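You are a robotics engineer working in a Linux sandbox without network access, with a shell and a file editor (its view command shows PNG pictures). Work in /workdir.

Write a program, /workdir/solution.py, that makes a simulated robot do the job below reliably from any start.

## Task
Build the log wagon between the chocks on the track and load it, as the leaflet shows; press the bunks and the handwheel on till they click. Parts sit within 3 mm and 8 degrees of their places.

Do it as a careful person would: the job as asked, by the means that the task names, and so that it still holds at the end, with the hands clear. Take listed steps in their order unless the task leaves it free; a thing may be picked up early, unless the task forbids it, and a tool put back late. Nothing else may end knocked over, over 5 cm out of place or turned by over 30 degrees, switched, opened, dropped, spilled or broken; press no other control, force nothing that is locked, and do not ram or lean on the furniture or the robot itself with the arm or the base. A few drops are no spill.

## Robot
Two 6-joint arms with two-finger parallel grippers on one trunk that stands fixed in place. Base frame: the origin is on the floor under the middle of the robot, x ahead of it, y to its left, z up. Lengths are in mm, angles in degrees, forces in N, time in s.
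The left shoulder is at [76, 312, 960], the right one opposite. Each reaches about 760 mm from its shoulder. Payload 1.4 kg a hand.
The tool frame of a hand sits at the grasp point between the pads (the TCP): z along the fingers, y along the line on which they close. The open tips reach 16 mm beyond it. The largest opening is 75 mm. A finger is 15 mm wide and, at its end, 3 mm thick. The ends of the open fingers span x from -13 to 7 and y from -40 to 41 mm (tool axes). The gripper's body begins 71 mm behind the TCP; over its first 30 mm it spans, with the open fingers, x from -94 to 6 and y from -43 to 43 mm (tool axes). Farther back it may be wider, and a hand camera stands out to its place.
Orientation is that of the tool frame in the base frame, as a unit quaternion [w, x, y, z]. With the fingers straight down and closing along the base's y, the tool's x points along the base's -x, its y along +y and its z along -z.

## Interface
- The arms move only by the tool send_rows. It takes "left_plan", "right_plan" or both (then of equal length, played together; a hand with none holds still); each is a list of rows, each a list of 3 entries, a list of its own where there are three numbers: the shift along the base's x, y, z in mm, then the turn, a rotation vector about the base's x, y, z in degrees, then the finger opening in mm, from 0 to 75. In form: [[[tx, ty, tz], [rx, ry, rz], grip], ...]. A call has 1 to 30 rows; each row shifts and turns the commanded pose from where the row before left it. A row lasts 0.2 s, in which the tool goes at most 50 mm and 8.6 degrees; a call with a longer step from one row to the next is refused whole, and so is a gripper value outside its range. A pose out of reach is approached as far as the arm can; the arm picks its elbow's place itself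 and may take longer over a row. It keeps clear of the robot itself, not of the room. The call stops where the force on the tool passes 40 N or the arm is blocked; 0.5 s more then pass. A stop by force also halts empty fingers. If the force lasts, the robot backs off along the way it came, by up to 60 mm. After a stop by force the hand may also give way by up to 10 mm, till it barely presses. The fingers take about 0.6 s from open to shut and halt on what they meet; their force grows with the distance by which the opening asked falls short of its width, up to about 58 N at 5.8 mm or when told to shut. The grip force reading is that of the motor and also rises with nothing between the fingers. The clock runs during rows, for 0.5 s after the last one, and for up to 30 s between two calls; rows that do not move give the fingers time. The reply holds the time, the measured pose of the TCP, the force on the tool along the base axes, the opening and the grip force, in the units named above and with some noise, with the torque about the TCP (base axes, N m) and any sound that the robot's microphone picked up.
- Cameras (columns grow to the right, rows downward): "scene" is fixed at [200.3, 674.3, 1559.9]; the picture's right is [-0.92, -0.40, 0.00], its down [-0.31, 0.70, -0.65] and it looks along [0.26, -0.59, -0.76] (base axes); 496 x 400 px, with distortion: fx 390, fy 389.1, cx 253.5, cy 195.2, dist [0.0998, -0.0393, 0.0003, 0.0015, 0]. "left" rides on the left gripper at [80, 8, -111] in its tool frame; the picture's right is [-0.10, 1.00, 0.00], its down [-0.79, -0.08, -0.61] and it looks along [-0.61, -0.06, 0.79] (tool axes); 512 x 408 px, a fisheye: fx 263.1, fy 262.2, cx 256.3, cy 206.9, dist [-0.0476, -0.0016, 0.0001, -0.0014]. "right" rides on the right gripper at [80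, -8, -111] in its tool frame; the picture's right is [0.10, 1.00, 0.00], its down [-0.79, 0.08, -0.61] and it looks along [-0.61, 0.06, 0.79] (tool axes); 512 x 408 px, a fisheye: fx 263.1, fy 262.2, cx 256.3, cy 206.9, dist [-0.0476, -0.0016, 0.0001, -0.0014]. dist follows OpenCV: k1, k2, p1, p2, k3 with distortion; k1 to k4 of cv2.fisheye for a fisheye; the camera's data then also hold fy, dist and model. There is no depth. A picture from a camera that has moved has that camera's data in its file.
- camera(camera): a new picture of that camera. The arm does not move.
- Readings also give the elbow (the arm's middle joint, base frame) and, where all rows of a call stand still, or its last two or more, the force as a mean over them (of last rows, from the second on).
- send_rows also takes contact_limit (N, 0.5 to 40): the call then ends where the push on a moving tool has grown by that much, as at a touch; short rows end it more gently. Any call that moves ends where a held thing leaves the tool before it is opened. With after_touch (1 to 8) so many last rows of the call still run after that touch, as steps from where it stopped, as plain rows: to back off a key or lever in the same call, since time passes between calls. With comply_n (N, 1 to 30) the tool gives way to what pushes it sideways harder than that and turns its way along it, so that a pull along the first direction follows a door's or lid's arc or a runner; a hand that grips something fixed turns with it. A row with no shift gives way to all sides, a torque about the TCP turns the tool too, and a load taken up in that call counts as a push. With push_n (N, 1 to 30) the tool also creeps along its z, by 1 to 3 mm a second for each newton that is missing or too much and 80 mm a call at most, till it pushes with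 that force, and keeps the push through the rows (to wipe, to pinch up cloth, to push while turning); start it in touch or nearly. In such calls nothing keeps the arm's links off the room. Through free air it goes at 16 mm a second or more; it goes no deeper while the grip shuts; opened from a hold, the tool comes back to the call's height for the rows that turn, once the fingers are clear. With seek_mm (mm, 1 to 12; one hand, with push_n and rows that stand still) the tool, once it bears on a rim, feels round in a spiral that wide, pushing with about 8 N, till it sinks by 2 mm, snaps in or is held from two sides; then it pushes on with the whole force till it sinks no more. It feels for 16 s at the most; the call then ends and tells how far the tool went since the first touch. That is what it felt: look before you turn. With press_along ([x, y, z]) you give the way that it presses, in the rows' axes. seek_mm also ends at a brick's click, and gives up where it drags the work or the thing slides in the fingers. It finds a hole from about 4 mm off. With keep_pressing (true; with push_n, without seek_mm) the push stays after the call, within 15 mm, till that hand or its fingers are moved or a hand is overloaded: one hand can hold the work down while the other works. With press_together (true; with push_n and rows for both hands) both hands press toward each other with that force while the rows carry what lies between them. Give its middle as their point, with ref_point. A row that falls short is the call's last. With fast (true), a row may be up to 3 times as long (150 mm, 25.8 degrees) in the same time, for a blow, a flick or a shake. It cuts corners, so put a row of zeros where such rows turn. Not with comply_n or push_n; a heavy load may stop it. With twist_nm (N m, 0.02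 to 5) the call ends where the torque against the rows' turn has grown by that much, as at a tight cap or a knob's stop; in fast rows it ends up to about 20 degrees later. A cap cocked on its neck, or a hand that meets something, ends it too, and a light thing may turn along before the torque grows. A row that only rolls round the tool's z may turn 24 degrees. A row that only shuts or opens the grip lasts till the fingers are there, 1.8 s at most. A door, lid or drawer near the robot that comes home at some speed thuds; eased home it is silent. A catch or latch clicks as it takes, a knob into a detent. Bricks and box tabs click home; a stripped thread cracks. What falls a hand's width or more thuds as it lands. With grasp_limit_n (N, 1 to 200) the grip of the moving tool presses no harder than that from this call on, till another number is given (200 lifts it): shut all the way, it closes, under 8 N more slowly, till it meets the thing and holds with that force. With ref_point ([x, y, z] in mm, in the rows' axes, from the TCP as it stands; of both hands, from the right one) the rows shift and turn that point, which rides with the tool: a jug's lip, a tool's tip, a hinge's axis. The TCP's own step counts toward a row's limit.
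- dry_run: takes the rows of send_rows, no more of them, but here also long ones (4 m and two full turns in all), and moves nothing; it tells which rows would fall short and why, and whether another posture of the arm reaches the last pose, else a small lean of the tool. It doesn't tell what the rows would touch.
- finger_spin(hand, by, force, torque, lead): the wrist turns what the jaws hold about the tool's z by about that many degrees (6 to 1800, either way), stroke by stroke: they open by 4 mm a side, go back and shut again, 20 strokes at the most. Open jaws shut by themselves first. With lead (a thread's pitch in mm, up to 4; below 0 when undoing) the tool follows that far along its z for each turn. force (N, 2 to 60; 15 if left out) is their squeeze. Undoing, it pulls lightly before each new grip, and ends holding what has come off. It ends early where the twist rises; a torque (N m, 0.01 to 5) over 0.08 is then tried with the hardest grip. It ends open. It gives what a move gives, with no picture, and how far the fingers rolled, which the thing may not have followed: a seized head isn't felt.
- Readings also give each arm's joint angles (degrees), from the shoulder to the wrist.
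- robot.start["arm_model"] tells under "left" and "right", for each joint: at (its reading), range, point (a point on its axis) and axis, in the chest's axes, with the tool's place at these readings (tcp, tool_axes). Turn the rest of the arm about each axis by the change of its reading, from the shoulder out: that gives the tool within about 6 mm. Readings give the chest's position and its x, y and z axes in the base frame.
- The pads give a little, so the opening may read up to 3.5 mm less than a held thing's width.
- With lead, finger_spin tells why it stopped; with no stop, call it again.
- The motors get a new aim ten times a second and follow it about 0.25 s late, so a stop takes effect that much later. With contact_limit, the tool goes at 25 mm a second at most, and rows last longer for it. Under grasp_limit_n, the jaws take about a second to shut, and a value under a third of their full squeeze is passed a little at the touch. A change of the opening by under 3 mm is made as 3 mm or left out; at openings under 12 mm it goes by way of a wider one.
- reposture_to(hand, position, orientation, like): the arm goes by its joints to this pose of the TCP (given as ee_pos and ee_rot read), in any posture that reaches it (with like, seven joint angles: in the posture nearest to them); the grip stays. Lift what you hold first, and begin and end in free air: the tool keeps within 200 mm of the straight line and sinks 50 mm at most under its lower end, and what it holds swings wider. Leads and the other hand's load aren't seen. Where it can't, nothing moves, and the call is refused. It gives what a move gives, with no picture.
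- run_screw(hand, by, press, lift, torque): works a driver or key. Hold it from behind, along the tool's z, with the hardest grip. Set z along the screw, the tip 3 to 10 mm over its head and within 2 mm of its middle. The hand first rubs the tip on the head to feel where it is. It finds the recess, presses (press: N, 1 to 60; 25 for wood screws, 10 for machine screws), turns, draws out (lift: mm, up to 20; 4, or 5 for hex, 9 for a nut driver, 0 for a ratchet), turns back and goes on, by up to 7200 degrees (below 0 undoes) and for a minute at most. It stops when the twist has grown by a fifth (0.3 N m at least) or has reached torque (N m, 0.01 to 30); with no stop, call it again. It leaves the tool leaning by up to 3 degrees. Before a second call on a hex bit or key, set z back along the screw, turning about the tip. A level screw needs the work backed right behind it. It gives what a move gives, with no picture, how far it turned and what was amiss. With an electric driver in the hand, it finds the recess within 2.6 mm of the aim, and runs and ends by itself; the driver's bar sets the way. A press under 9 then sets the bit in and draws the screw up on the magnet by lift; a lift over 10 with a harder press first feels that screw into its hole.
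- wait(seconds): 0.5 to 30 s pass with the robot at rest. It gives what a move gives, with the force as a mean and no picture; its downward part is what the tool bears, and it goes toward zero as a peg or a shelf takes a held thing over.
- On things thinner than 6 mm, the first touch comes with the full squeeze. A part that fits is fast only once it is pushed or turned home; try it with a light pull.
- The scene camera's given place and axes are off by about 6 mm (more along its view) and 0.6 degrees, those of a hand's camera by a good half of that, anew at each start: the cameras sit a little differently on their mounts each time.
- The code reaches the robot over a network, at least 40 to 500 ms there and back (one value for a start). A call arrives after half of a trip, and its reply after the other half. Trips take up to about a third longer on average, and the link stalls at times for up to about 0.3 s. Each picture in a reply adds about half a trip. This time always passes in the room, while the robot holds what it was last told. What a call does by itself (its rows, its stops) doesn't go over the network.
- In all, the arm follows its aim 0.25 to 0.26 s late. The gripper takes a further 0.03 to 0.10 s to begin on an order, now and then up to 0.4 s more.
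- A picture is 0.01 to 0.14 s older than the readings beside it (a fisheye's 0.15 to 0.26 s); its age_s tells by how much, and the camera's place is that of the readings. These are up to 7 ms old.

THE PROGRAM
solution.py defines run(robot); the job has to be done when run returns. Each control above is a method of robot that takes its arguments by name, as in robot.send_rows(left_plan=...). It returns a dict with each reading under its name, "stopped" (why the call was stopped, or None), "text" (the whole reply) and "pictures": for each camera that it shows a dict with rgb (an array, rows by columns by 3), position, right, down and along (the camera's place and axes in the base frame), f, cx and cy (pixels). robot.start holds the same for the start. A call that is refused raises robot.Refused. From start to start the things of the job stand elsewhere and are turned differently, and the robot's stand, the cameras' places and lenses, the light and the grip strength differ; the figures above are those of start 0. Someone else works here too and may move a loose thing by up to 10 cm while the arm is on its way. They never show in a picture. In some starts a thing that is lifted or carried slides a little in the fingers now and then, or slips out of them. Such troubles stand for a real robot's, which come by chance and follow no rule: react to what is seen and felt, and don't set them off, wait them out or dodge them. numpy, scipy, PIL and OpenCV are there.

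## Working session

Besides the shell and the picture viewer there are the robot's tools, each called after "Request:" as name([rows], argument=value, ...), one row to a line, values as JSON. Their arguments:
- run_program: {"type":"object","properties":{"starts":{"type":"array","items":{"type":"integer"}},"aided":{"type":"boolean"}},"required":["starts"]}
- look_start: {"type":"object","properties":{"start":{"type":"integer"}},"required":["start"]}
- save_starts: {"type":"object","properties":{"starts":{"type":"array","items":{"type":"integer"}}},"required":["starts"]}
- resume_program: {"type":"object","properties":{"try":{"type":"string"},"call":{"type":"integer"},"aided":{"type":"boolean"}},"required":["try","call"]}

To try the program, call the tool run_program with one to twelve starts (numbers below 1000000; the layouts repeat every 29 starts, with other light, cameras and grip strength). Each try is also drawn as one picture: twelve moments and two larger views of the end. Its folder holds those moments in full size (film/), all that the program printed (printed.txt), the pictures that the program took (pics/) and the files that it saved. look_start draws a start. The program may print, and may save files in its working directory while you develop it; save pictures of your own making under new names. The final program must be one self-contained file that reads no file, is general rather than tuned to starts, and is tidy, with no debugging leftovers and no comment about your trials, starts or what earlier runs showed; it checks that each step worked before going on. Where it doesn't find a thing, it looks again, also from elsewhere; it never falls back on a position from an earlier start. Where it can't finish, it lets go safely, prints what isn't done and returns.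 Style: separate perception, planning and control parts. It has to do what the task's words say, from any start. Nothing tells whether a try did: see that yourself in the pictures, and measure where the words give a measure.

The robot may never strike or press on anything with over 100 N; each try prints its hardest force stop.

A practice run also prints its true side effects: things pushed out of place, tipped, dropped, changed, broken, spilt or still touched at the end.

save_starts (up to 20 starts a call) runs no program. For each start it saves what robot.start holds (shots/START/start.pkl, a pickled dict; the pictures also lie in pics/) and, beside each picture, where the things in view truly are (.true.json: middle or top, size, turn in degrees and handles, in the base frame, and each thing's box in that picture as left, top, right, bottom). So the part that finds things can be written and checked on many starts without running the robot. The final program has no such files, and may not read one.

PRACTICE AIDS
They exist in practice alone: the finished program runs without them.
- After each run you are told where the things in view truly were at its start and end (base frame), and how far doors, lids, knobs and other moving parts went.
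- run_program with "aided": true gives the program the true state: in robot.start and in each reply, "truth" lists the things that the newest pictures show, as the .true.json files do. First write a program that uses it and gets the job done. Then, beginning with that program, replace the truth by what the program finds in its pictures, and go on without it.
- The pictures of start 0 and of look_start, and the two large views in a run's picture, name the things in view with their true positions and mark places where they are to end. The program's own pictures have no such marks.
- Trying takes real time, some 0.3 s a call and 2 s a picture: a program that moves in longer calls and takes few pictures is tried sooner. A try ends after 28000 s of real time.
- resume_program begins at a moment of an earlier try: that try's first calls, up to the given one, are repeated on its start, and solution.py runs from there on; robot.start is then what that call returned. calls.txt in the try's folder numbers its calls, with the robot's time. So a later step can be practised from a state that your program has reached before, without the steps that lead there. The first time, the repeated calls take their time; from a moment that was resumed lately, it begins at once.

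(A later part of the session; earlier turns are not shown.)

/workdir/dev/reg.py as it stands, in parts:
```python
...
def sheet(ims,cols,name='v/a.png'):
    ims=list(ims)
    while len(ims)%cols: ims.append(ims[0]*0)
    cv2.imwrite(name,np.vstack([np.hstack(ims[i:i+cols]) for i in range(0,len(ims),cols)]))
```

```bash
cd /workdir && cat src/10_camera.py src/15_fit.py
```

```text
# ======================================================================================================
# Perception: pictures, and where they were taken from
# ======================================================================================================

MAT_Z = 742.0
GRID = 50.0


class Lens:
    def __init__(self, picture):
        self.focal = np.array([picture["f"], picture.get("fy", picture["f"])], float)
        self.centre = np.array([picture["cx"], picture["cy"]], float)
        self.dist = np.array(picture.get("dist", np.zeros(5)), float)
        self.fisheye = picture.get("model") == "fisheye"
        self.height, self.width = picture["rgb"].shape[:2]
        u, v = np.meshgrid(np.arange(self.width), np.arange(self.height))
        self.pixel_rays = self.rays(np.stack([u, v], -1).reshape(-1, 2)).reshape(self.height, self.width, 3)

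    def _radial(self, t):
        d, t2 = self.dist, t * t
        return t * (1 + t2 * (d[0] + t2 * (d[1] + t2 * (d[2] + t2 * d[3]))))

    def project(self, points):
        """Pixels of points given in the camera's axes."""
        if self.fisheye:
            r = np.hypot(points[..., 0], points[..., 1]) + 1e-9
            scale = self._radial(np.minimum(np.arctan2(r, points[..., 2]), 1.6)) / r
            return points[..., :2] * scale[..., None] * self.focal + self.centre
        depth = np.maximum(points[..., 2], 1.0)
        a, b, d = points[..., 0] / depth, points[..., 1] / depth, self.dist
        r2 = np.minimum(a * a + b * b, 1.5)
        k = 1 + r2 * (d[0] + r2 * (d[1] + r2 * d[4]))
        x = a * k + 2 * d[2] * a * b + d[3] * (r2 + 2 * a * a)
        y = b * k + d[2] * (r2 + 2 * b * b) + 2 * d[3] * a * b
        return np.stack([x, y], -1) * self.focal + self.centre

    def rays(self, pixels):
        """Unit rays, in the camera's axes, through pixels."""
        xy = (np.asarray(pixels, float) - self.centre) / self.focal
        if self.fisheye:
            r = np.linalg.norm(xy, axis=-1) + 1e-9
            angles = np.linspace(0, 1.6, 800)
            t = np.interp(r, self._radial(angles), angles)
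            return np.c_[xy * (np.sin(t) / r)[:, None], np.cos(t)]
        flat = cv2.undistortPoints(xy.reshape(-1, 1, 2), np.eye(3), self.dist)[:, 0]
        return unit(np.c_[flat, np.ones(len(flat))])


class View:
    """One picture with the camera's pose in the room."""

    def __init__(self, picture, lens):
        self.lens = lens
        self.rgb = np.ascontiguousarray(picture["rgb"])
        axes = np.array([picture["right"], picture["down"], picture["along"]], float).T
        self.pose = pose(picture["position"], Rotation.from_matrix(axes).as_matrix())
        self.registered = False
        self.tone = cv2.GaussianBlur(self.rgb.astype(np.float32), (0, 0), 0.6)
        self.noise = 0.4 + 1.2 * float(np.median(np.abs(np.diff(self.tone[60:340, 100:400], axis=1))))
        smooth = cv2.GaussianBlur(self.rgb.astype(np.float32), (0, 0), 1.0) + 4
        red, green, blue = np.log(smooth).transpose(2, 0, 1)
        mat = (green - red > 0.17) & (green - blue > 0.03) & (smooth[..., 1] > 28)
        self.mat = cv2.morphologyEx(mat.astype(np.uint8), cv2.MORPH_OPEN, np.ones((3, 3), np.uint8)) > 0

    def project(self, points):
        return self.lens.project((np.asarray(points, float) - self.pose[:3, 3]) @ self.pose[:3, :3])

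    def shows(self, pixels):
        inside = (pixels > 5).all(-1) & (pixels < [self.lens.width - 6, self.lens.height - 6]).all(-1)
        return inside & (np.linalg.norm((pixels - self.lens.centre) / self.lens.focal, axis=-1) < 0.96)

    def fingers_hide(self, points, pixels):
        return np.zeros(len(points), bool)

    def on_plane(self, pixels, z):
        rays = self.lens.rays(pixels) @ self.pose[:3, :3].T
        return self.pose[:3, 3] + rays * ((z - self.pose[2, 3]) / np.minimum(rays[:, 2], -1e-3))[:, None]


def grid_marks(view):
    """Points on the mat's light lines: their rays, the rays' change along the line, and their weights."""
    closed = cv2.morphologyEx(view.mat.astype(np.uint8), cv2.MORPH_CLOSE, np.ones((3, 3), np.uint8))
    inner = cv2.erode(closed, np.ones((9, 9), np.uint8), borderValue=0) > 0
    if inner.sum() < 1500:
        return None
    light = np.log(view.rgb.astype(np.float32) @ np.float32([0.45, 0.35, 0.2]) + 6)
    smooth = cv2.GaussianBlur(light, (0, 0), 1.1)
    gx, gy = (cv2.Sobel(smooth, cv2.CV_32F, *d, ksize=1) / 2 for d in ((1, 0), (0, 1)))
    xx, yy = (cv2.Sobel(smooth, cv2.CV_32F, *d, ksize=1) for d in ((2, 0), (0, 2)))
    xy = cv2.Sobel(gx, cv2.CV_32F, 0, 1, ksize=1) / 2
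    tensor = [cv2.GaussianBlur(a * inner, (0, 0), 3.0) for a in (gx * gx, gx * gy, gy * gy)]
    across = 0.5 * np.arctan2(2 * tensor[1], tensor[0] - tensor[2])
    clean = np.hypot(2 * tensor[1], tensor[0] - tensor[2]) / (tensor[0] + tensor[2] + 1e-12)
    c, s = np.cos(across), np.sin(across)
    bend = -(xx * c * c + 2 * xy * c * s + yy * s * s)
    offset = (gx * c + gy * s) / np.maximum(bend, 1e-6)
    noise = 1.48 * np.median(np.abs(bend[inner]))
    v, u = np.nonzero(inner & (bend > 2.5 * noise) & (np.abs(offset) < 0.6) & (clean > 0.45))
    if len(u) < 80:
        return None
    normal = np.c_[c[v, u], s[v, u]]
    pixels = np.c_[u, v] + normal * offset[v, u, None]
    rays = view.lens.rays(pixels)
    along = view.lens.rays(pixels + normal[:, ::-1] * [-1, 1]) - rays
    return rays, unit(along), np.minimum(bend[v, u] / (5 * noise), 1.0) * clean[v, u]


def level_by_lines(marks, rot):
    """The camera's turn that makes the marks run along the mat's two axes."""
    rays, along, weight = marks
    planes = np.cross(rays, along)
    for width in (0.2, 0.12, 0.08, 0.05, 0.04, 0.03):
        n, r = planes @ rot.T, rays @ rot.T
        lever = np.sqrt(1.001 - r[:, :2] ** 2)
        axis = np.argmin(np.abs(n[:, :2]) / lever, 1)
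        rows = np.arange(len(n))
        error = n[rows, axis] / lever[rows, axis]
        jac = np.cross(n, np.eye(3)[axis]) / lever[rows, axis, None]
        w = weight * (r[:, 2] < -0.25) / (1 + (error / width) ** 2) ** 2
        rot = turn(-np.linalg.solve(jac.T @ (jac * w[:, None]) + 0.5 * np.eye(3), jac.T @ (w * error))) @ rot
    return rot


def fit_grid(marks, camera, origin, widths, spread):
    """Fits the camera's pose so that the marks fall on the grid's lines.

    Gives the pose, its information matrix and the share of the marks that agree."""
    rays, along, weight = marks
    rows, first = np.arange(len(rays)), camera
    prior = np.diag(1 / np.asarray(spread, float) ** 2)
    for width in widths:
        r = rays @ camera[:3, :3].T
        n = np.cross(r, along @ camera[:3, :3].T)
        runs = np.argmin(np.abs(n[:, :2]) / np.sqrt(1.001 - r[:, :2] ** 2), 1)
        reach = (MAT_Z - camera[2, 3]) / np.minimum(r[:, 2], -0.05)
        level = (camera[:3, 3] + r * reach[:, None])[rows, 1 - runs] - origin[1 - runs]
        slope = np.eye(3)[1 - runs] - EZ * (r[rows, 1 - runs] / np.minimum(r[:, 2], -0.05))[:, None]
        per_pixel = np.linalg.norm(slope, axis=1) * reach / 260
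        error = wrapped(level, GRID) / per_pixel
        jac = np.c_[slope, np.cross(r * reach[:, None], slope)] / per_pixel[:, None]
        usable = weight * (per_pixel < 4.0) * (r[:, 2] < -0.2)
        w = usable * np.clip(1 - (error / (3 * width)) ** 2, 0, 1) ** 2
        information = jac.T @ (jac * w[:, None])
        pull = prior @ difference(camera, first)
        camera = nudged(camera, -np.linalg.solve(information + prior, jac.T @ (w * error) + pull))
    return camera, information, (usable * (np.abs(error) < 0.8)).sum() / (usable.sum() + 20)


def search_grid(marks, camera, origin):
    """A first guess of the camera's place over the grid, and of the grid's origin if that is not known."""
    rays, along, weight = marks
    r = rays @ camera[:3, :3].T
    n = np.cross(r, along @ camera[:3, :3].T)
    runs = np.argmin(np.abs(n[:, :2]) / np.sqrt(1.001 - r[:, :2] ** 2), 1)
    flat = r[:, :2] / -np.minimum(r[:, 2], -0.05)[:, None]
    weight = weight / (1 + (flat ** 2).sum(1)) ** 1.5
    heights = camera[2, 3] - MAT_Z + np.arange(-22, 22.1, 1.0)
    waves = np.stack([np.exp(2j * np.pi / GRID * np.outer(heights, flat[runs != k, k])) @ weight[runs != k]
                      for k in (0, 1)], 1)
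    best = np.argmax(np.abs(waves).sum(1))
    line = camera[:2, 3] + np.angle(waves[best]) * GRID / (2 * np.pi)
    if origin is None:
        origin = line
    shift = np.r_[wrapped(origin - line, GRID), MAT_Z + heights[best] - camera[2, 3]]
    return shifted(camera, shift), origin


# ======================================================================================================
# Perception: fitting shapes to the edges in pictures
# ======================================================================================================

def sample(image, pixels):
    """The image's values at an array of pixels that has two dimensions."""
    pixels = pixels.astype(np.float32)
    return cv2.remap(image, pixels[..., 0], pixels[..., 1], cv2.INTER_LINEAR, borderMode=cv2.BORDER_REPLICATE)


def in_picture(view, points, tangents):
    """Pixels and unit normals of lines in the picture, and which of them the picture shows."""
    pixels = view.project(points)
    normals = unit(view.project(points + 0.5 * tangents) - pixels)[:, ::-1] * [-1, 1]
    return pixels, normals, view.shows(pixels)


def nearest_edges(view, pixels, normals, reach):
    """How far along each normal the likeliest edge lies (px), and how clear it is (0 to 1)."""
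    offsets = np.arange(-reach - 1, reach + 1.01, 0.5)
    line = pixels[:, None] + offsets[:, None] * normals[:, None]
    side = normals[:, None, ::-1] * [-1, 1]
    profile = sum(sample(view.tone, line + k * side) for k in (-1, 0, 1)) / 3
    slope = np.linalg.norm(profile[:, 2:] - profile[:, :-2], axis=2)
    strength = slope / (0.03 * profile[:, 1:-1].mean(2) + view.noise)
    offsets, middle = offsets[2:-2], slope[:, 1:-1]
    peak = (middle >= slope[:, :-2]) & (middle > slope[:, 2:])
    merit = peak * np.sqrt(strength[:, 1:-1]) * np.exp(-(offsets / reach) ** 2)
    best, rows = merit.argmax(1), np.arange(len(pixels))
    a, b, c = slope[rows, best], slope[rows, best + 1], slope[rows, best + 2]
    fine = 0.25 * (a - c) / np.minimum(a - 2 * b + c, -1e-6)
    clear = np.clip((strength[rows, best + 1] - 0.7) / 1.8, 0, 1) * (merit[rows, best] > 0)
    return offsets[best] + np.clip(fine, -0.3, 0.3), clear


def pixel_jacobian(view, points, pixels, normals, pivot):
    """How far lines move along their normals (px) when their points are nudged about the pivot."""
    moved = view.project(points[:, None] + 0.1 * np.eye(3)) - pixels[:, None]
    gradient = (moved * normals[:, None]).sum(2) / 0.1
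    return np.c_[gradient, np.cross(points - pivot, gradient)]


def visible_lines(shape, t, view, screens=None):
    """The lines of a shape at pose t that the view shows: points, pixels and normals."""
    eye = view.pose[:3, 3]
    points, tangents = shape.outline(apply(inverse(t), eye))
    points, tangents = apply(t, points), tangents @ t[:3, :3].T
    pixels, normals, shown = in_picture(view, points, tangents)
    if screens is not None:
        shown &= ~screens.hides(points, eye, skin=-0.4)
    shown &= ~view.fingers_hide(points, pixels)
    return points[shown], pixels[shown], normals[shown]


def spread_prior(spread, rot=np.eye(3)):
    """Information matrix from standard deviations (mm, degrees) along the axes of rot."""
    weights = 1 / (np.array(spread, float) * [1, 1, 1, *[np.pi / 180] * 3]) ** 2
    both = np.kron(np.eye(2), rot)
    return both @ np.diag(weights) @ both.T


class Fit:
    """A fitted pose, with the share of the shape's lines that the pictures bear out."""

    def __init__(self, t, support=0.0, count=0, information=np.zeros((6, 6))):
        self.pose, self.support, self.count, self.information = t, support, count, information


def fit_shape(shape, t, views, prior, reaches=(5, 4, 3, 2, 1.5, 1.5), screens=None, anchor=None):
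    """Moves the shape onto the edges of the views, held by the prior at the anchor (or where it began)."""
    anchor = t if anchor is None else anchor
    result = Fit(t)
    for reach in reaches:
        jac, offset, clear = [np.zeros((0, 6))], [np.zeros(0)], [np.zeros(0)]
        for view in views:
            points, pixels, normals = visible_lines(shape, t, view, screens)
            if len(points):
                found = nearest_edges(view, pixels, normals, reach)
                jac.append(pixel_jacobian(view, points, pixels, normals, t[:3, 3]))
                offset.append(found[0])
                clear.append(found[1])
        jac, offset, clear = np.concatenate(jac), np.concatenate(offset), np.concatenate(clear)
        if len(offset) < 8:
            return Fit(t)
        step, pull = np.zeros(6), prior @ difference(anchor, t)
        for width in (reach, 0.5 * reach, 0.3 * reach):
            weight = clear / (1 + ((offset - jac @ step) / width) ** 2) ** 2
            information = jac.T @ (jac * weight[:, None])
            step = np.linalg.solve(information + prior, jac.T @ (weight * offset) + pull)
        t = nudged(t, step)
        support = (clear * np.exp(-((offset - jac @ step) / 0.8) ** 2)).sum() / (len(offset) + 5)
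        result = Fit(t, support, len(offset), information)
    return result
```

```bash
cd /workdir && cat dev/ex_base.py dev/kin0.py dev/fitarm.py dev/reg.py dev/v7.py dev/load.py dev/ex4.py
```

```text
import pickle, time, os
import numpy as np
from scipy.spatial.transform import Rotation as Rot
np.set_printoptions(precision=2, suppress=True, linewidth=200)
def q2R(q): return Rot.from_quat([q[1],q[2],q[3],q[0]]).as_matrix()
def R2q(R):
    q=Rot.from_matrix(R).as_quat(); return [float(q[3]),float(q[0]),float(q[1]),float(q[2])]
DOWN=np.diag([-1.,1.,-1.])
def rz(a): return Rot.from_euler('z',a,degrees=True).as_matrix()
def ry(a): return Rot.from_euler('y',a,degrees=True).as_matrix()
def rx(a): return Rot.from_euler('x',a,degrees=True).as_matrix()
class X:
    def __init__(s,robot):
        s.r=robot; s.last=robot.start; s.log=[('start',robot.start)]; s.grip={h:robot.start[h+'_opening'] for h in('left','right')}
    def call(s,name,tag='',**k):
        r=getattr(s.r,name)(**k)
        s.log.append((tag or name,r))
        if 'left_ee_pos' in r: s.last=r
        return r
    def pose(s,h): return np.array(s.last[h+'_ee_pos']),q2R(s.last[h+'_ee_rot'])
    def go(s,h,p,R,g=None,step=40,hold=1,**k):
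        if g is not None: s.grip[h]=g
        p0,R0=s.pose(h)
        d=np.array(p,float)-p0; w=Rot.from_matrix(R@R0.T).as_rotvec(degrees=True)
        n=int(max(1,np.ceil(np.linalg.norm(d)/step),np.ceil(np.linalg.norm(w)/8)))
        rows=[[list(d/n),list(w/n),min(75,s.grip[h])]]*n+[[[0,0,0],[0,0,0],min(75,s.grip[h])]]*hold
        for i in range(0,len(rows),30):
            r=s.call('send_rows',**{h+'_plan':rows[i:i+30]},**k)
        p1,R1=s.pose(h)
        print(h,'go',np.array(p),'err',p1-p,Rot.from_matrix(R1@R.T).as_rotvec(degrees=True),r['stopped'],r[h+'_wrist_force'],r[h+'_joint angles'],list(r['pictures']))
        return r
    def pic(s,h,tag=''):
        return s.call('camera',tag or 'pic',camera=h)
    def save(s,name='log.pkl'):
        pickle.dump(s.log,open(name,'wb'))
class Y(X):
    """commanded pose is tracked; joint-space paths"""
    def __init__(s,robot):
        super().__init__(robot)
        s.K={h:Kin(robot.start,h) for h in('left','right')}
        s.cmd={h:s.pose(h) for h in s.K}
    def q(s,h): return np.array(s.last[h+'_joint angles'])[Kin.IDX]
    def send(s,h,poses,hold=1,**k):
        p0,R0=s.cmd[h]; rows=[]
        for p,R in poses:
            rows.append([list(p-p0),list(Rot.from_matrix(R@R0.T).as_rotvec(degrees=True)),min(75,s.grip[h])]); p0,R0=p,R
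        rows+=[[[0,0,0],[0,0,0],min(75,s.grip[h])]]*hold
        for i in range(0,len(rows),30): r=s.call('send_rows',**{h+'_plan':rows[i:i+30]},**k)
        s.cmd[h]=(p0,R0); p1,R1=s.pose(h); r['cmd']=(h,p0,R0)
        ex=[l for l in r['text'].split('\n') if not any(l.startswith(k) for k in('left_','right_','chest','time','left joints','right joints'))]
        print(len(s.log)-1,h,p0,'err',p1-p0,Rot.from_matrix(R1@R0.T).as_rotvec(degrees=True),r['stopped'],r[h+'_wrist_force'],s.q(h),ex)
        return r
    def jgo(s,h,p,R,g=None,**k):
        if g is not None: s.grip[h]=g
        K=s.K[h]; q0,_=K.ik(*s.cmd[h],s.q(h)); q1,e=K.ik(np.array(p,float),R,np.array([q0[0],45,70,45,90,q0[5]]))
        if e>1 or q1[2]<22: print('unreachable',p,e,q1); return None
        for n in range(1,200):
            P=[K.fk(q0+(q1-q0)*i/n) for i in range(n+1)]
            if all(np.linalg.norm(a[0]-b[0])<40 and Rot.from_matrix(a[1]@b[1].T).magnitude()<np.radians(7.5) for a,b in zip(P,P[1:])) and np.abs(q1-q0).max()/n<10: break
        return s.send(h,P[1:],**k)
    def lgo(s,h,p,R=None,g=None,step=30,**k):
        if g is not None: s.grip[h]=g
        p0,R0=s.cmd[h]; R=R0 if R is None else R
        d=np.array(p,float)-p0; w=Rot.from_matrix(R@R0.T).as_rotvec()
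        n=int(max(1,np.ceil(np.linalg.norm(d)/step),np.ceil(np.degrees(np.linalg.norm(w))/7.5)))
        return s.send(h,[(p0+d*i/n,Rot.from_rotvec(w*i/n).as_matrix()@R0) for i in range(1,n+1)],**k)
def look(x,h,target,az,el,dist,up=22,via=None,tag='pic'):
    """camera sees target from azimuth az (direction of view) and elevation el"""
    tilt=90-el+up-37.6
    R=rz(az)@ry(-tilt)@DOWN
    d=rz(az)@np.array([np.cos(np.radians(el)),0,-np.sin(np.radians(el))])
    cam=np.array(target,float)-d*dist
    p=cam-R@np.array([80,8 if h=='left' else -8,-111])
    K=x.K[h]; q1,e=K.ik(p,R,np.array([0,45,70,45,90,0.]))
    if e>1 or q1[2]<22: print('unreachable',target,az,el,e,q1); return
    hi=K.fk(q1+[0,-14,0,0,0,0])
    x.jgo(h,*hi,hold=0); x.jgo(h,p,R,hold=2); x.pic(h,tag); x.jgo(h,*hi,hold=0)
class Kin:
    IDX=[0,1,3,4,5,6]
    def __init__(s,start,h):
        m=start['arm_model'][h]; A=np.array(start['chest axes']).T; c=np.array(start['chest position'])
        s.at=np.array(m['at'])[s.IDX]; s.rng=np.array(m['range'])[s.IDX]
        s.pt=np.array(m['point'])[s.IDX]@A.T+c; s.ax=np.array(m['axis'])[s.IDX]@A.T
        s.ax/=np.linalg.norm(s.ax,axis=1)[:,None]
        s.p=A@np.array(m['tcp'])+c; s.R=Rot.from_matrix(A@np.array(m['tool_axes']).T).as_matrix()
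    def fk(s,q,jac=False):
        R=np.eye(3); t=np.zeros(3); P=[];Z=[]
        Rs=Rot.from_rotvec(s.ax*np.radians(q-s.at)[:,None]).as_matrix()
        for i in range(6):
            P.append(R@s.pt[i]+t); Z.append(R@s.ax[i])
            t=t+R@(s.pt[i]-Rs[i]@s.pt[i]); R=R@Rs[i]
        p=R@s.p+t
        if jac:
            P=np.array(P);Z=np.array(Z)
            return p,R@s.R,np.vstack([np.cross(Z,p-P).T,Z.T]),P
        return p,R@s.R
    def ik(s,p,R,q0,margin=2):
        q=np.array(q0,float)
        for i in range(60):
            p1,R1,J,_=s.fk(q,True)
            e=np.r_[p-p1,200*Rot.from_matrix(R@R1.T).as_rotvec()]; J[3:]*=200
            if np.linalg.norm(e)<0.2: break
            d=np.degrees(np.linalg.solve(J.T@J+50*np.eye(6),J.T@e))
            d*=min(1,20/np.abs(d).max())
            q=np.clip(q+d,s.rng[:,0]+margin,s.rng[:,1]-margin)
        return q,np.linalg.norm(e)
exec(open('dev/load.py').read()); exec(open('dev/reg.py').read())
from scipy.spatial.transform import Rotation as Rot
from scipy.optimize import least_squares
exec(open('dev/kin0.py').read())
def q2R(q): return Rot.from_quat([q[1],q[2],q[3],q[0]]).as_matrix()
def grav(K,q):
    p,R,J,P=K.fk(q,True); Z=J[3:].T
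    coms=[None,(P[1]+P[2])/2,(P[2]+P[3])/2,(P[3]+P[4])/2,P[5],p-R@[45,0,90]]; ms=[0,1.47,0.98,0.47,0.40,0.7]
    return np.array([sum(Z[j]@np.cross(coms[k]-P[j],[0,0,-9.81*ms[k]]) for k in range(max(j,1),6)) for j in range(6)])/1000
def data(runs,h):
    D=[]
    for run in runs:
        L,V=regall(run,np.array([-10.,0])); K=Kin(L[0][1],h)
        qs=[(i,np.array(r[h+'_joint angles'])[Kin.IDX]) for i,(t,r) in enumerate(L) if 'left_ee_pos' in r]
        for v in V:
            if v.hand!=h or v.share<0.8 or np.sqrt(np.diag(np.linalg.inv(v.info)))[:3].max()>1.2: continue
            r=v.reading; T=pose(r[h+'_ee_pos'],q2R(r[h+'_ee_rot'])); q=np.array(r[h+'_joint angles'])[Kin.IDX]
            q,_=K.ik(T[:3,3],T[:3,:3],q,0)
            play=np.zeros(6); prev=qs[0][1]
            for i,qq in qs:
                if i>v.i: break
                play=np.clip(play+(qq-prev)/0.5,-1,1); prev=qq
            D.append((v,K,q,inverse(T)@v.read,grav(K,q),play))
    return D
def resid(x,D,use):
    out=[]
    for v,K,q,M,g,play in D:
        qq=q+x[:6]+x[6:12]*g+x[12:18]*play+x[27:33]*np.tanh(g/0.2)*0+x[27:33]*np.radians(q)
        cam=pose(*K.fk(qq))@M@pose(x[18:21],turn(np.radians(x[21:24])))
        d=difference(v.pose,cam); d[:3]-=x[24:27]; d[:2]=wrapped(d[:2],50); d[3:]=np.degrees(d[3:]); out.append(d)
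    return np.array(out)
if __name__=='__main__':
  for h in('left','right'):
    D=data(['005_start4','007_start4'],h); print(h,len(D)); print(np.array([d[3][:3,3] for d in D]).std(0), D[0][3])
    for name,sd in [('off',[3]*6+[1e-4]*12+[3]*3+[.4]*3+[10,10,1e-3]+[1e-4]*6),('off+grav',[3]*6+[1]*6+[1e-4]*6+[3]*3+[.4]*3+[10,10,1e-3]+[1e-4]*6),('+play',[3]*6+[1]*6+[.5]*6+[3]*3+[.4]*3+[10,10,1e-3]+[1e-4]*6),('+gain',[3]*6+[1]*6+[.5]*6+[3]*3+[.4]*3+[10,10,1e-3]+[1]*6)]:
        sd=np.array(sd)
        f=lambda x:np.r_[(resid(x*sd,D,0)/[.7,.7,.7,.15,.15,.15]).ravel(),x]
        x0=np.zeros(33); x0[25]=0.5
        x=least_squares(f,x0,loss='soft_l1').x*sd; r=resid(x,D,0)
        print(name,'rms',r.std(0)); print('  off',x[:6],'grav',x[6:12],'play',x[12:18],'\n  eye',x[18:24],'org',x[24:27],'gain',x[27:])
    for d,rr in zip(D,r): print(d[0].i,d[2].round(),rr,d[5].round(1))
def regall(run,origin=np.zeros(2)):
    L=pickle.load(open(f'runs/{run}/log.pkl','rb')); V=[]; lens={}
    for i,(t,r) in enumerate(L):
        if 'left_ee_pos' in r: last=r
        for c,p in r['pictures'].items():
            if c=='scene': continue
            if c not in lens: lens[c]=Lens(p)
            v=View(p,lens[c]); m=grid_marks(v); v.tag=t; v.i=i; v.hand=c; v.read=v.pose; v.reading=last; v.share=0; v.info=np.zeros((6,6))
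            if m is not None:
                cam=pose(v.pose[:3,3],level_by_lines(m,v.pose[:3,:3]))
                cam,o=search_grid(m,cam,origin)
                v.pose,v.info,v.share=fit_grid(m,cam,origin,[4,3,2,1.5,1,.7,.5,.5],[20,20,20,.1,.1,.1])
            V.append(v)
    return L,V
def crop(v,centre,half=80,sc=4,gamma=0.7,lines=()):
    u=np.round(v.project(centre)).astype(int); 
    im=cv2.warpAffine(v.rgb[:,:,::-1],np.array([[-sc,0,sc*(u[0]+half)],[0,-sc,sc*(u[1]+half)]],float),(2*half*sc,2*half*sc),flags=cv2.INTER_CUBIC)
    im=(255*(im/255.)**gamma).astype(np.uint8)
    for l in lines:
        q=(u+half-v.project(l))*sc
        cv2.polylines(im,[np.round(q*16).astype(np.int32)],False,(255,255,0),1,cv2.LINE_AA,4)
    cv2.putText(im,str(v.i),(5,18),0,0.6,(0,255,255),2)
    return im
def sheet(ims,cols,name='v/a.png'):
    ims=list(ims)
    while len(ims)%cols: ims.append(ims[0]*0)
    cv2.imwrite(name,np.vstack([np.hstack(ims[i:i+cols]) for i in range(0,len(ims),cols)]))
exec(open('dev/load.py').read()); exec(open('dev/reg.py').read())
L=pickle.load(open('runs/007_start4/log.pkl','rb')); PP=pickle.load(open('dev/poses007.pkl','rb')); V={}; lens={}
for i,(P,tag) in PP.items():
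    (c,p),=[(c,p) for c,p in L[i][1]['pictures'].items() if c!='scene'][:1]
    if c not in lens: lens[c]=Lens(p)
    v=View(p,lens[c]); v.pose=shifted(P,[-10,-5,0.35]); v.i=i; v.tag=tag; v.hand=c
    if i: V[i]=v
def ortho(v,T,z,xr,yr,s=4,gamma=0.7,step=10):
    xs=np.arange(xr[0],xr[1],1/s); ys=np.arange(yr[1],yr[0],-1/s)
    X,Y=np.meshgrid(xs,ys); uv=v.project(apply(T,np.stack([X,Y,X*0+z],-1))).astype(np.float32)
    im=cv2.remap(v.rgb[:,:,::-1],uv[...,0],uv[...,1],cv2.INTER_CUBIC); im=(255*(im/255.)**gamma).astype(np.uint8).copy()
    for x in range(int(np.ceil(xr[0]/step))*step,xr[1],step):
        for y in range(int(np.ceil(yr[0]/step))*step,yr[1],step):
            cv2.circle(im,(int((x-xr[0])*s),int((yr[1]-y)*s)),2 if x==0 or y==0 else 1,(255,255,0),-1)
    cv2.putText(im,'%d z=%g'%(v.i,z),(5,18),0,0.6,(0,255,255),2)
    return im

def measure(build,par,items,sd=1.0,free=None,its=(4,3,2,2,1.5,1.5)):
    """items: list of (pose, views, spread)"""
    names=[k for k in par if free is None or k in free]; par0=dict(par); par=dict(par); T=[it[0] for it in items]
    for reach in its:
        sh=build(**par); J=[];E=[];W=[]; n=len(names)+6*len(items)
        alts=[build(**{**par,k:par[k]+0.02}) for k in names]
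        for a,(t0,views,spread) in enumerate(items):
            t=T[a]
            for v in views:
                pts,px,nr=visible_lines(sh,t,v)
                if len(pts)==0: continue
                off,cl=nearest_edges(v,px,nr,reach); j=np.zeros((len(pts),n)); jj=pixel_jacobian(v,pts,px,nr,t[:3,3])
                j[:,len(names)+6*a:len(names)+6*a+6]=jj
                from scipy.spatial import cKDTree
                for k,alt in enumerate(alts):
                    p2=apply(t,alt.outline(apply(inverse(t),v.pose[:3,3]))[0]); d,ix=cKDTree(p2).query(pts)
                    j[:,k]=((p2[ix]-pts)*jj[:,:3]).sum(1)/0.02*(d<0.1)
                J.append(j);E.append(off);W.append(cl)
        J=np.vstack(J);E=np.concatenate(E);W=np.concatenate(W)
        P=np.zeros((n,n)); P[:len(names),:len(names)]=np.eye(len(names))/sd**2; pull=np.zeros(n); pull[:len(names)]=[(par0[k]-par[k])/sd**2 for k in names]
        for a,it in enumerate(items):
            s=slice(len(names)+6*a,len(names)+6*a+6); P[s,s]=spread_prior(it[2]); pull[s]=P[s,s]@difference(it[0],T[a])
        st=np.zeros(n)
        for w in(reach,.5*reach,.3*reach):
            ww=W/(1+((E-J@st)/w)**2)**2; H=J.T@(J*ww[:,None])+P; st=np.linalg.solve(H,J.T@(ww*E)+pull)
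        for k,nm in enumerate(names): par[nm]+=st[k]
        for a in range(len(items)): T[a]=nudged(T[a],st[len(names)+6*a:len(names)+6*a+6])
    s=np.sqrt(np.diag(np.linalg.inv(H)))
    print(' '.join('%s=%.2f(%.2f)'%(k,par[k],s[i]) for i,k in enumerate(names)))
    for t in T: print('  pose',t[:3,3],'yaw %.1f'%yaw_of(t),'tilt %.1f'%np.degrees(np.arccos(min(1,t[2,2]))))
    return build(**par),T
def overlay(v,sh,t,centre=None,half=80,sc=4,gamma=0.6):
    c=t[:3,3] if centre is None else centre
    im=crop(v,c,half,sc,gamma); u=np.round(v.project(c)).astype(int)
    pts,px,nr=visible_lines(sh,t,v)
    for q in (u+half-px)*sc: cv2.circle(im,tuple(np.round(q*16).astype(int)),16,(255,255,0),-1,cv2.LINE_AA,4)
    return im
import glob,pickle,json,time,sys,os
for _f in sorted(glob.glob('/workdir/src/*.py')): exec(compile(open(_f).read(),_f,'exec'))
np.set_printoptions(precision=2, suppress=True, linewidth=200)
def run(robot):
    x=Y(robot)
    try:
        x.jgo('left',[350,300,930],ry(-10)@DOWN)
        x.jgo('right',[420,-60,870],rz(0)@DOWN)
        look(x,'left',[440,-60,900],-75,12,220,up=33,tag='grip')
        x.jgo('left',[420,200,960],rz(-70)@ry(-65)@DOWN)
        for yaw,g in((0,75),(0,0),(45,75),(90,75),(90,0),(135,30),(-60,30)):
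            x.jgo('right',[420,-60,870],rz(yaw)@DOWN,g=g,hold=4); x.pic('left','grip%d_%d'%(yaw,g))
        x.jgo('left',[400,120,860],ry(-15)@DOWN)  if False else None
        x.jgo('right',[380,-300,880],ry(-15)@DOWN,g=75)
        x.jgo('left',[380,100,850],ry(-5)@DOWN)
        for g in(75,60,45,30,20,10,5,0,10,30,75):
            x.lgo('left',x.cmd['left'][0],g=g,hold=4); r=x.pic('left','open%d'%g); print(x.last['left_opening'],x.last['left_finger_force'])
        h='left'; K=x.K[h]
        x.jgo(h,[520,100,860],rz(-10)@ry(-25)@DOWN,hold=3)
        q0,_=K.ik(*x.cmd[h],x.q(h))
        for amp,n in((0.15,12),(-0.15,24),(0.15,12),(0.5,6),(-0.5,6),(0,6)):
            for i in range(n):
                q0=q0+amp*np.array([1,1,-1,1.5,1.5,1.5]); r=x.send(h,[K.fk(q0)],hold=0); r['qc']=q0
    finally:
        x.save()
```

View /workdir/start0/pics/000_scene.png

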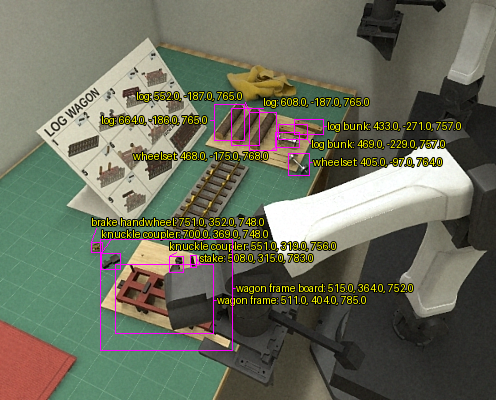

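```bash
cd /workdir && cat > /tmp/a.py <<'E'
exec(open('dev/v7.py').read())
print([(i,v.tag,v.hand) for i,v in V.items()])
ims=[cv2.resize(cv2.putText(cv2.rotate(v.rgb[:,:,::-1].copy(),cv2.ROTATE_180),str(i),(5,30),0,1,(0,255,255),2),None,fx=0.6,fy=0.6,interpolation=cv2.INTER_AREA) for i,v in V.items()]
sheet(ims,6)
E
python /tmp/a.py; cat dev/m_frame.py dev/m_rest.py; ls runs/005_start4/pics | head -50
```

```text
[(4, 'track', 'left'), (8, 'track', 'left'), (12, 'track', 'left'), (16, 'track', 'left'), (20, 'track', 'left'), (24, 'track', 'left'), (28, 'track', 'left'), (32, 'frame', 'left'), (36, 'frame', 'left'), (40, 'frame', 'left'), (44, 'frame', 'left'), (48, 'frame', 'left'), (52, 'frame', 'left'), (56, 'frame', 'left'), (60, 'coupler', 'left'), (64, 'coupler', 'left'), (68, 'coupler', 'left'), (72, 'coupler', 'left'), (76, 'wheel', 'left'), (80, 'stake', 'left'), (85, 'wheelset', 'right'), (89, 'wheelset', 'right'), (93, 'wheelset', 'right'), (97, 'wheelset', 'right'), (101, 'wheelset', 'right'), (105, 'wheelset', 'right'), (109, 'bunk', 'right'), (113, 'bunk', 'right'), (117, 'bunk', 'right'), (121, 'log', 'right'), (125, 'log', 'right')]
exec(open('dev/v7.py').read())
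def frame(L,Li,W,Wi,top,zb,zs,c,zc,b,bw,zbo,tx,ty,tz,tb,sL,sW,sz,sz0,px,pw,pz,fx,fy,fr,fz,gx,gi,gy0,gy1,ax,gz):
    B=[box((-Li,Li),(-c,c),(zc,top))]
    for s in(-1,1):
        B+=[box((-Li,Li),(s*Wi,s*W),(zs,top)),box((s*Li,s*L),(-W,W),(zb,top)),box((s*(b-bw),s*(b+bw)),(-Wi,Wi),(zbo,top)),
            box((s*(tb-tx),s*(tb+tx)),(-ty,ty),(top-1,tz)),box((s*(L-3),s*sL),(-sW,sW),(sz0,sz)),box((s*(px-pw),s*(px+pw)),(-pw,pw),(sz-1,pz))]
        for r in(-1,1):
            B+=[box((s*ax-gx,s*ax+gx),(r*gy0,r*gy1),(gz,zs+1))]+[box((s*ax+k*gi,s*ax+k*gx),(r*gy0,r*gy1),(0,gz+1)) for k in(-1,1)]
    B+=[cylinder((fx,fy,top-1),(fx,fy,fz),fr)]
    return Shape(union(B),2.0)
par=dict(L=104,Li=92,W=37.5,Wi=30,top=41,zb=23,zs=29,c=7,zc=29,b=54,bw=9,zbo=29,tx=4,ty=12,tz=48,tb=54,sL=124,sW=10,sz=20,sz0=17,px=115,pw=4,pz=26,fx=98,fy=-26,fr=2.5,fz=71,gx=11,gi=3.5,gy0=30,gy1=35,ax=54,gz=14)
T=flat_pose(401,402,750,-5)
vs=[V[i] for i in(32,36,40,44,48,52,56,80,72,64,60)]
sh,(t,)=measure(frame,par,[(T,vs,[2,2,.001,.01,.01,1])],its=(5,4,4,3,3,2,2,1.5,1.5))
sheet([overlay(V[i],sh,t,apply(t,c)) for i,c in[(44,[95,0,40]),(52,[-100,0,25]),(56,[100,0,40]),(80,[-55,-30,20]),(72,[50,-30,20]),(48,[-85,0,40])]],3)
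exec(open('dev/v7.py').read())
ims=[]
def track(L,W,h,sl,sw,sz,p,g,rw,rz,cx,c0,c1,cz,cw):
    B=[box((-L,L),(-W,W),(0,h))]+[box((p*(i-4.5)-sw,p*(i-4.5)+sw),(-sl,sl),(h-1,sz)) for i in range(10)]
    for s in(-1,1):
        B+=[box((-L,L),(s*(g-rw),s*(g+rw)),(sz-1,rz))]
        B+=[box((a*cx+b*c0,a*cx+b*c1),(s*(g-cw),s*(g+cw)),(rz-1,cz)) for a in(-1,1) for b in(-1,1)]
    return Shape(union(B),3.0)
par=dict(L=140,W=55,h=8,sl=44,sw=5,sz=13,p=28,g=24,rw=1.5,rz=25,cx=52,c0=15,c1=20,cz=32,cw=2)
sh,(t,)=measure(track,par,[(flat_pose(435,100,742,-90),[V[i] for i in(4,8,12,16,24,28)],[2,2,.001,.01,.01,1])],its=(5,4,3,3,2,1.5),sd=2)
ims+=[overlay(V[i],sh,t,c,96,2) for i,c in[(8,[435,130,765]),(20,[435,150,760]),(24,[415,60,765]),(28,[435,150,765])]]
def coupler(a,b,w,h,nw,n0,n1,h0,h1,hw,e,k,k2,k3,hh,hz):
    return Shape(union([box((a,b),(-w,w),(0,h)),box((b-1,h0+1),(-nw,nw),(n0,n1)),box((h0,h1),(-hw,hw),(hz,hh)),box((h1-1,e),(k,hw),(hz,hh)),box((k2,e),(k3,k+1),(hz,hh))]),1.5)
par=dict(a=-20,b=-2,w=9,h=12,nw=4,n0=2,n1=10,h0=8,h1=14,hw=8,e=20,k=3,k2=17,k3=-3,hh=12,hz=0)
sh,T=measure(coupler,par,[(flat_pose(426,312,750,-95),[V[i] for i in(60,72,68,44,40)],[.5,.5,.001,.01,.01,2]),(flat_pose(490,286,750,-42),[V[i] for i in(64,68,60,4)],[.5,.5,.001,.01,.01,2])],its=(4,3,3,2,2,1.5))
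ims+=[overlay(V[i],sh,T[k],None,48,4) for i,k in[(72,0),(64,1)]]
def wheel(R,r,z0,z1,hr,hz):
    return Shape(union([cylinder((0,0,0),(0,0,hz),hr)]),1.5,rings=[((0,0,z1),R,EZ),((0,0,z1),r,EZ)])
sh,T=measure(wheel,dict(R=13,r=10.5,z0=9,z1=11,hr=4.5,hz=13),[(flat_pose(627,332,742),[V[i] for i in(76,68,64,24,56)],[1,1,.001,.01,.01,.01])],its=(4,3,3,2,2,1.5))
ims+=[overlay(V[i],sh,T[0],T[0][:3,3]+[0,0,8],h,s) for i,h,s in[(76,48,4),(68,24,8)]]
def ws(ar,L,f0,f1,fr,t1,tr,hr,h1):
    B=[cylinder((0,-L,0),(0,L,0),ar)]
    for s in(-1,1): B+=[cylinder((0,s*f0,0),(0,s*f1,0),fr),cylinder((0,s*f0+s*.5,0),(0,s*t1,0),tr),cylinder((0,s*f1,0),(0,s*h1,0),hr)]
    return Shape(union(B),2.0)
sh,T=measure(ws,dict(ar=3,L=38,f0=20,f1=21.5,fr=18,t1=28,tr=15.5,hr=5,h1=30),[(flat_pose(310,-160,768,-88),[V[i] for i in(85,89,93,97,101,117)],[1,1,1,.01,.01,1])],its=(4,3,3,2,2,1.5))
ims+=[overlay(V[i],sh,T[0],None,96,2) for i in(89,97,101)]
def bunk(w,L,h,hy,hr):
    return Shape(box((-w,w),(-L,L),(0,h)),3,rings=[((0,s*hy,h),hr,EZ) for s in(-1,1)])
sh,T=measure(bunk,dict(w=9,L=44,h=14,hy=36,hr=4),[(flat_pose(272,-230,750,98),[V[i] for i in(109,85,93,97,113)],[1,1,.001,.01,.01,1])],its=(4,3,3,2,2,1.5))
ims+=[overlay(V[i],sh,T[0],None,96,2) for i in(109,)]
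def stake(r,h): return Shape(cylinder((0,0,0),(0,0,h),r),2)
sh,T=measure(stake,dict(r=4,h=51),[(flat_pose(x,y,762),[V[i] for i in(80,72,60,40,36,48)],[1,1,.001,.01,.01,.01]) for x,y in[(272,325),(309,321),(346,318),(383,315)]],its=(4,3,3,2,2,1.5))
ims+=[overlay(V[80],sh,T[2],T[2][:3,3]+[0,0,20],96,2)]
def board(x0,x1,L,h,r0,r1,ra,rb,rh): return Shape(box((x0,x1),(-L,L),(0,h))+box((r0,r1),(ra,rb),(h-1,rh)),5)
sh,T=measure(board,dict(x0=-90,x1=90,L=145,h=8,r0=39,r1=59,ra=-140,rb=8,rh=20),[(flat_pose(398,362,742,-95),[V[i] for i in(80,72,60,40,36,48,32,44)],[1,1,.001,.01,.01,1])],its=(9,7,5,4,3,3,2,2,1.5),sd=4)
ims+=[overlay(V[40],sh,T[0],None,192,1)]
def log(r,L): return Shape(cylinder((-L,0,0),(L,0,0),r),3)
sh,T=measure(log,dict(r=15,L=75),[(flat_pose(x,y,765,-88),[V[i] for i in(121,125)],[1,1,1,.01,.01,1]) for x,y in[(394,-172),(450,-170),(506,-169)]],its=(4,3,3,2,2,1.5))
ims+=[overlay(V[121],sh,T[1],None,192,1)]
sheet(ims,5)
000_left.json
000_left.png
000_right.json
000_right.png
000_scene.json
000_scene.png
003_left.json
003_left.png
006_left.json
006_left.png
008_left.json
008_left.png
011_left.json
011_left.png
013_left.json
013_left.png
015_left.json
015_left.png
022_right.json
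022_right.png
024_right.json
024_right.png
026_right.json
026_right.png
029_right.json
029_right.png
031_right.json
031_right.png
```

View /workdir/v/a.png

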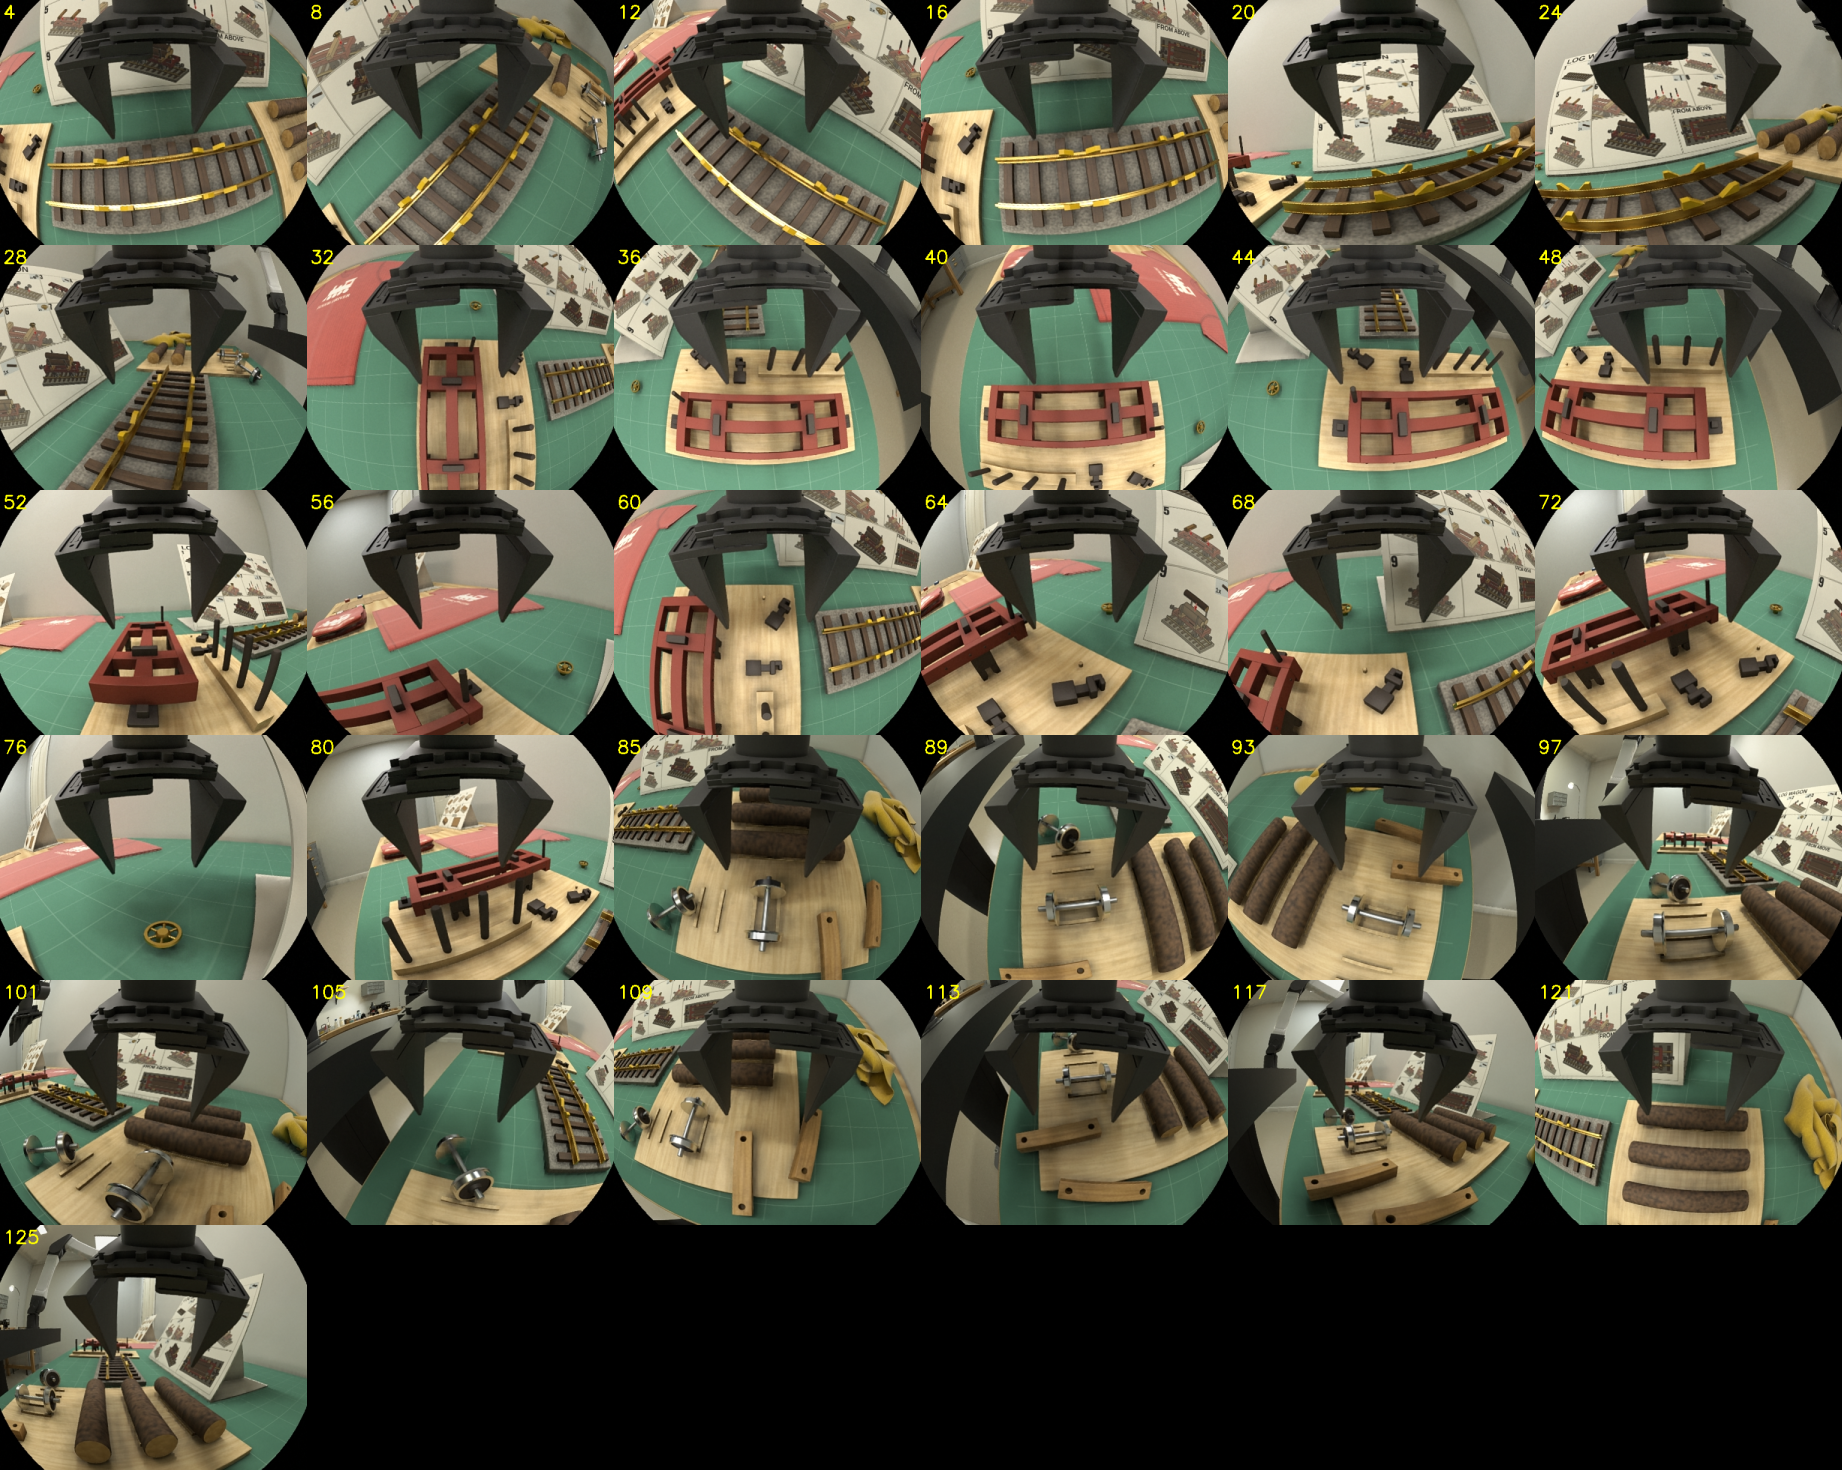

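```bash
cd /workdir && cat > /tmp/a.py <<'E'
exec(open('dev/load.py').read()); exec(open('dev/reg.py').read())
L=pickle.load(open('runs/008_start4/log.pkl','rb')); ims=[]
for i,(t,r) in enumerate(L):
    if 'left_ee_pos' in r: last=r
    if t.startswith('open'):
        print(i,t,last['left_opening'])
        if t in('open75','open30') and len(ims)<2:
            p=r['pictures']['left']; im=p['rgb'][170:400,120:400,::-1]
            im=cv2.resize(im,None,fx=3.4,fy=3.4,interpolation=cv2.INTER_CUBIC); im=(255*np.clip(im/170.,0,1)**0.7).astype(np.uint8); ims.append(im)
sheet(ims,2)
E
python /tmp/a.py
```

```text
24 open75 75.0
26 open60 60.0
28 open45 45.0
30 open30 30.0
32 open20 20.0
34 open10 10.0
36 open5 5.0
38 open0 0.0
40 open10 10.0
42 open30 30.0
44 open75 74.6
```

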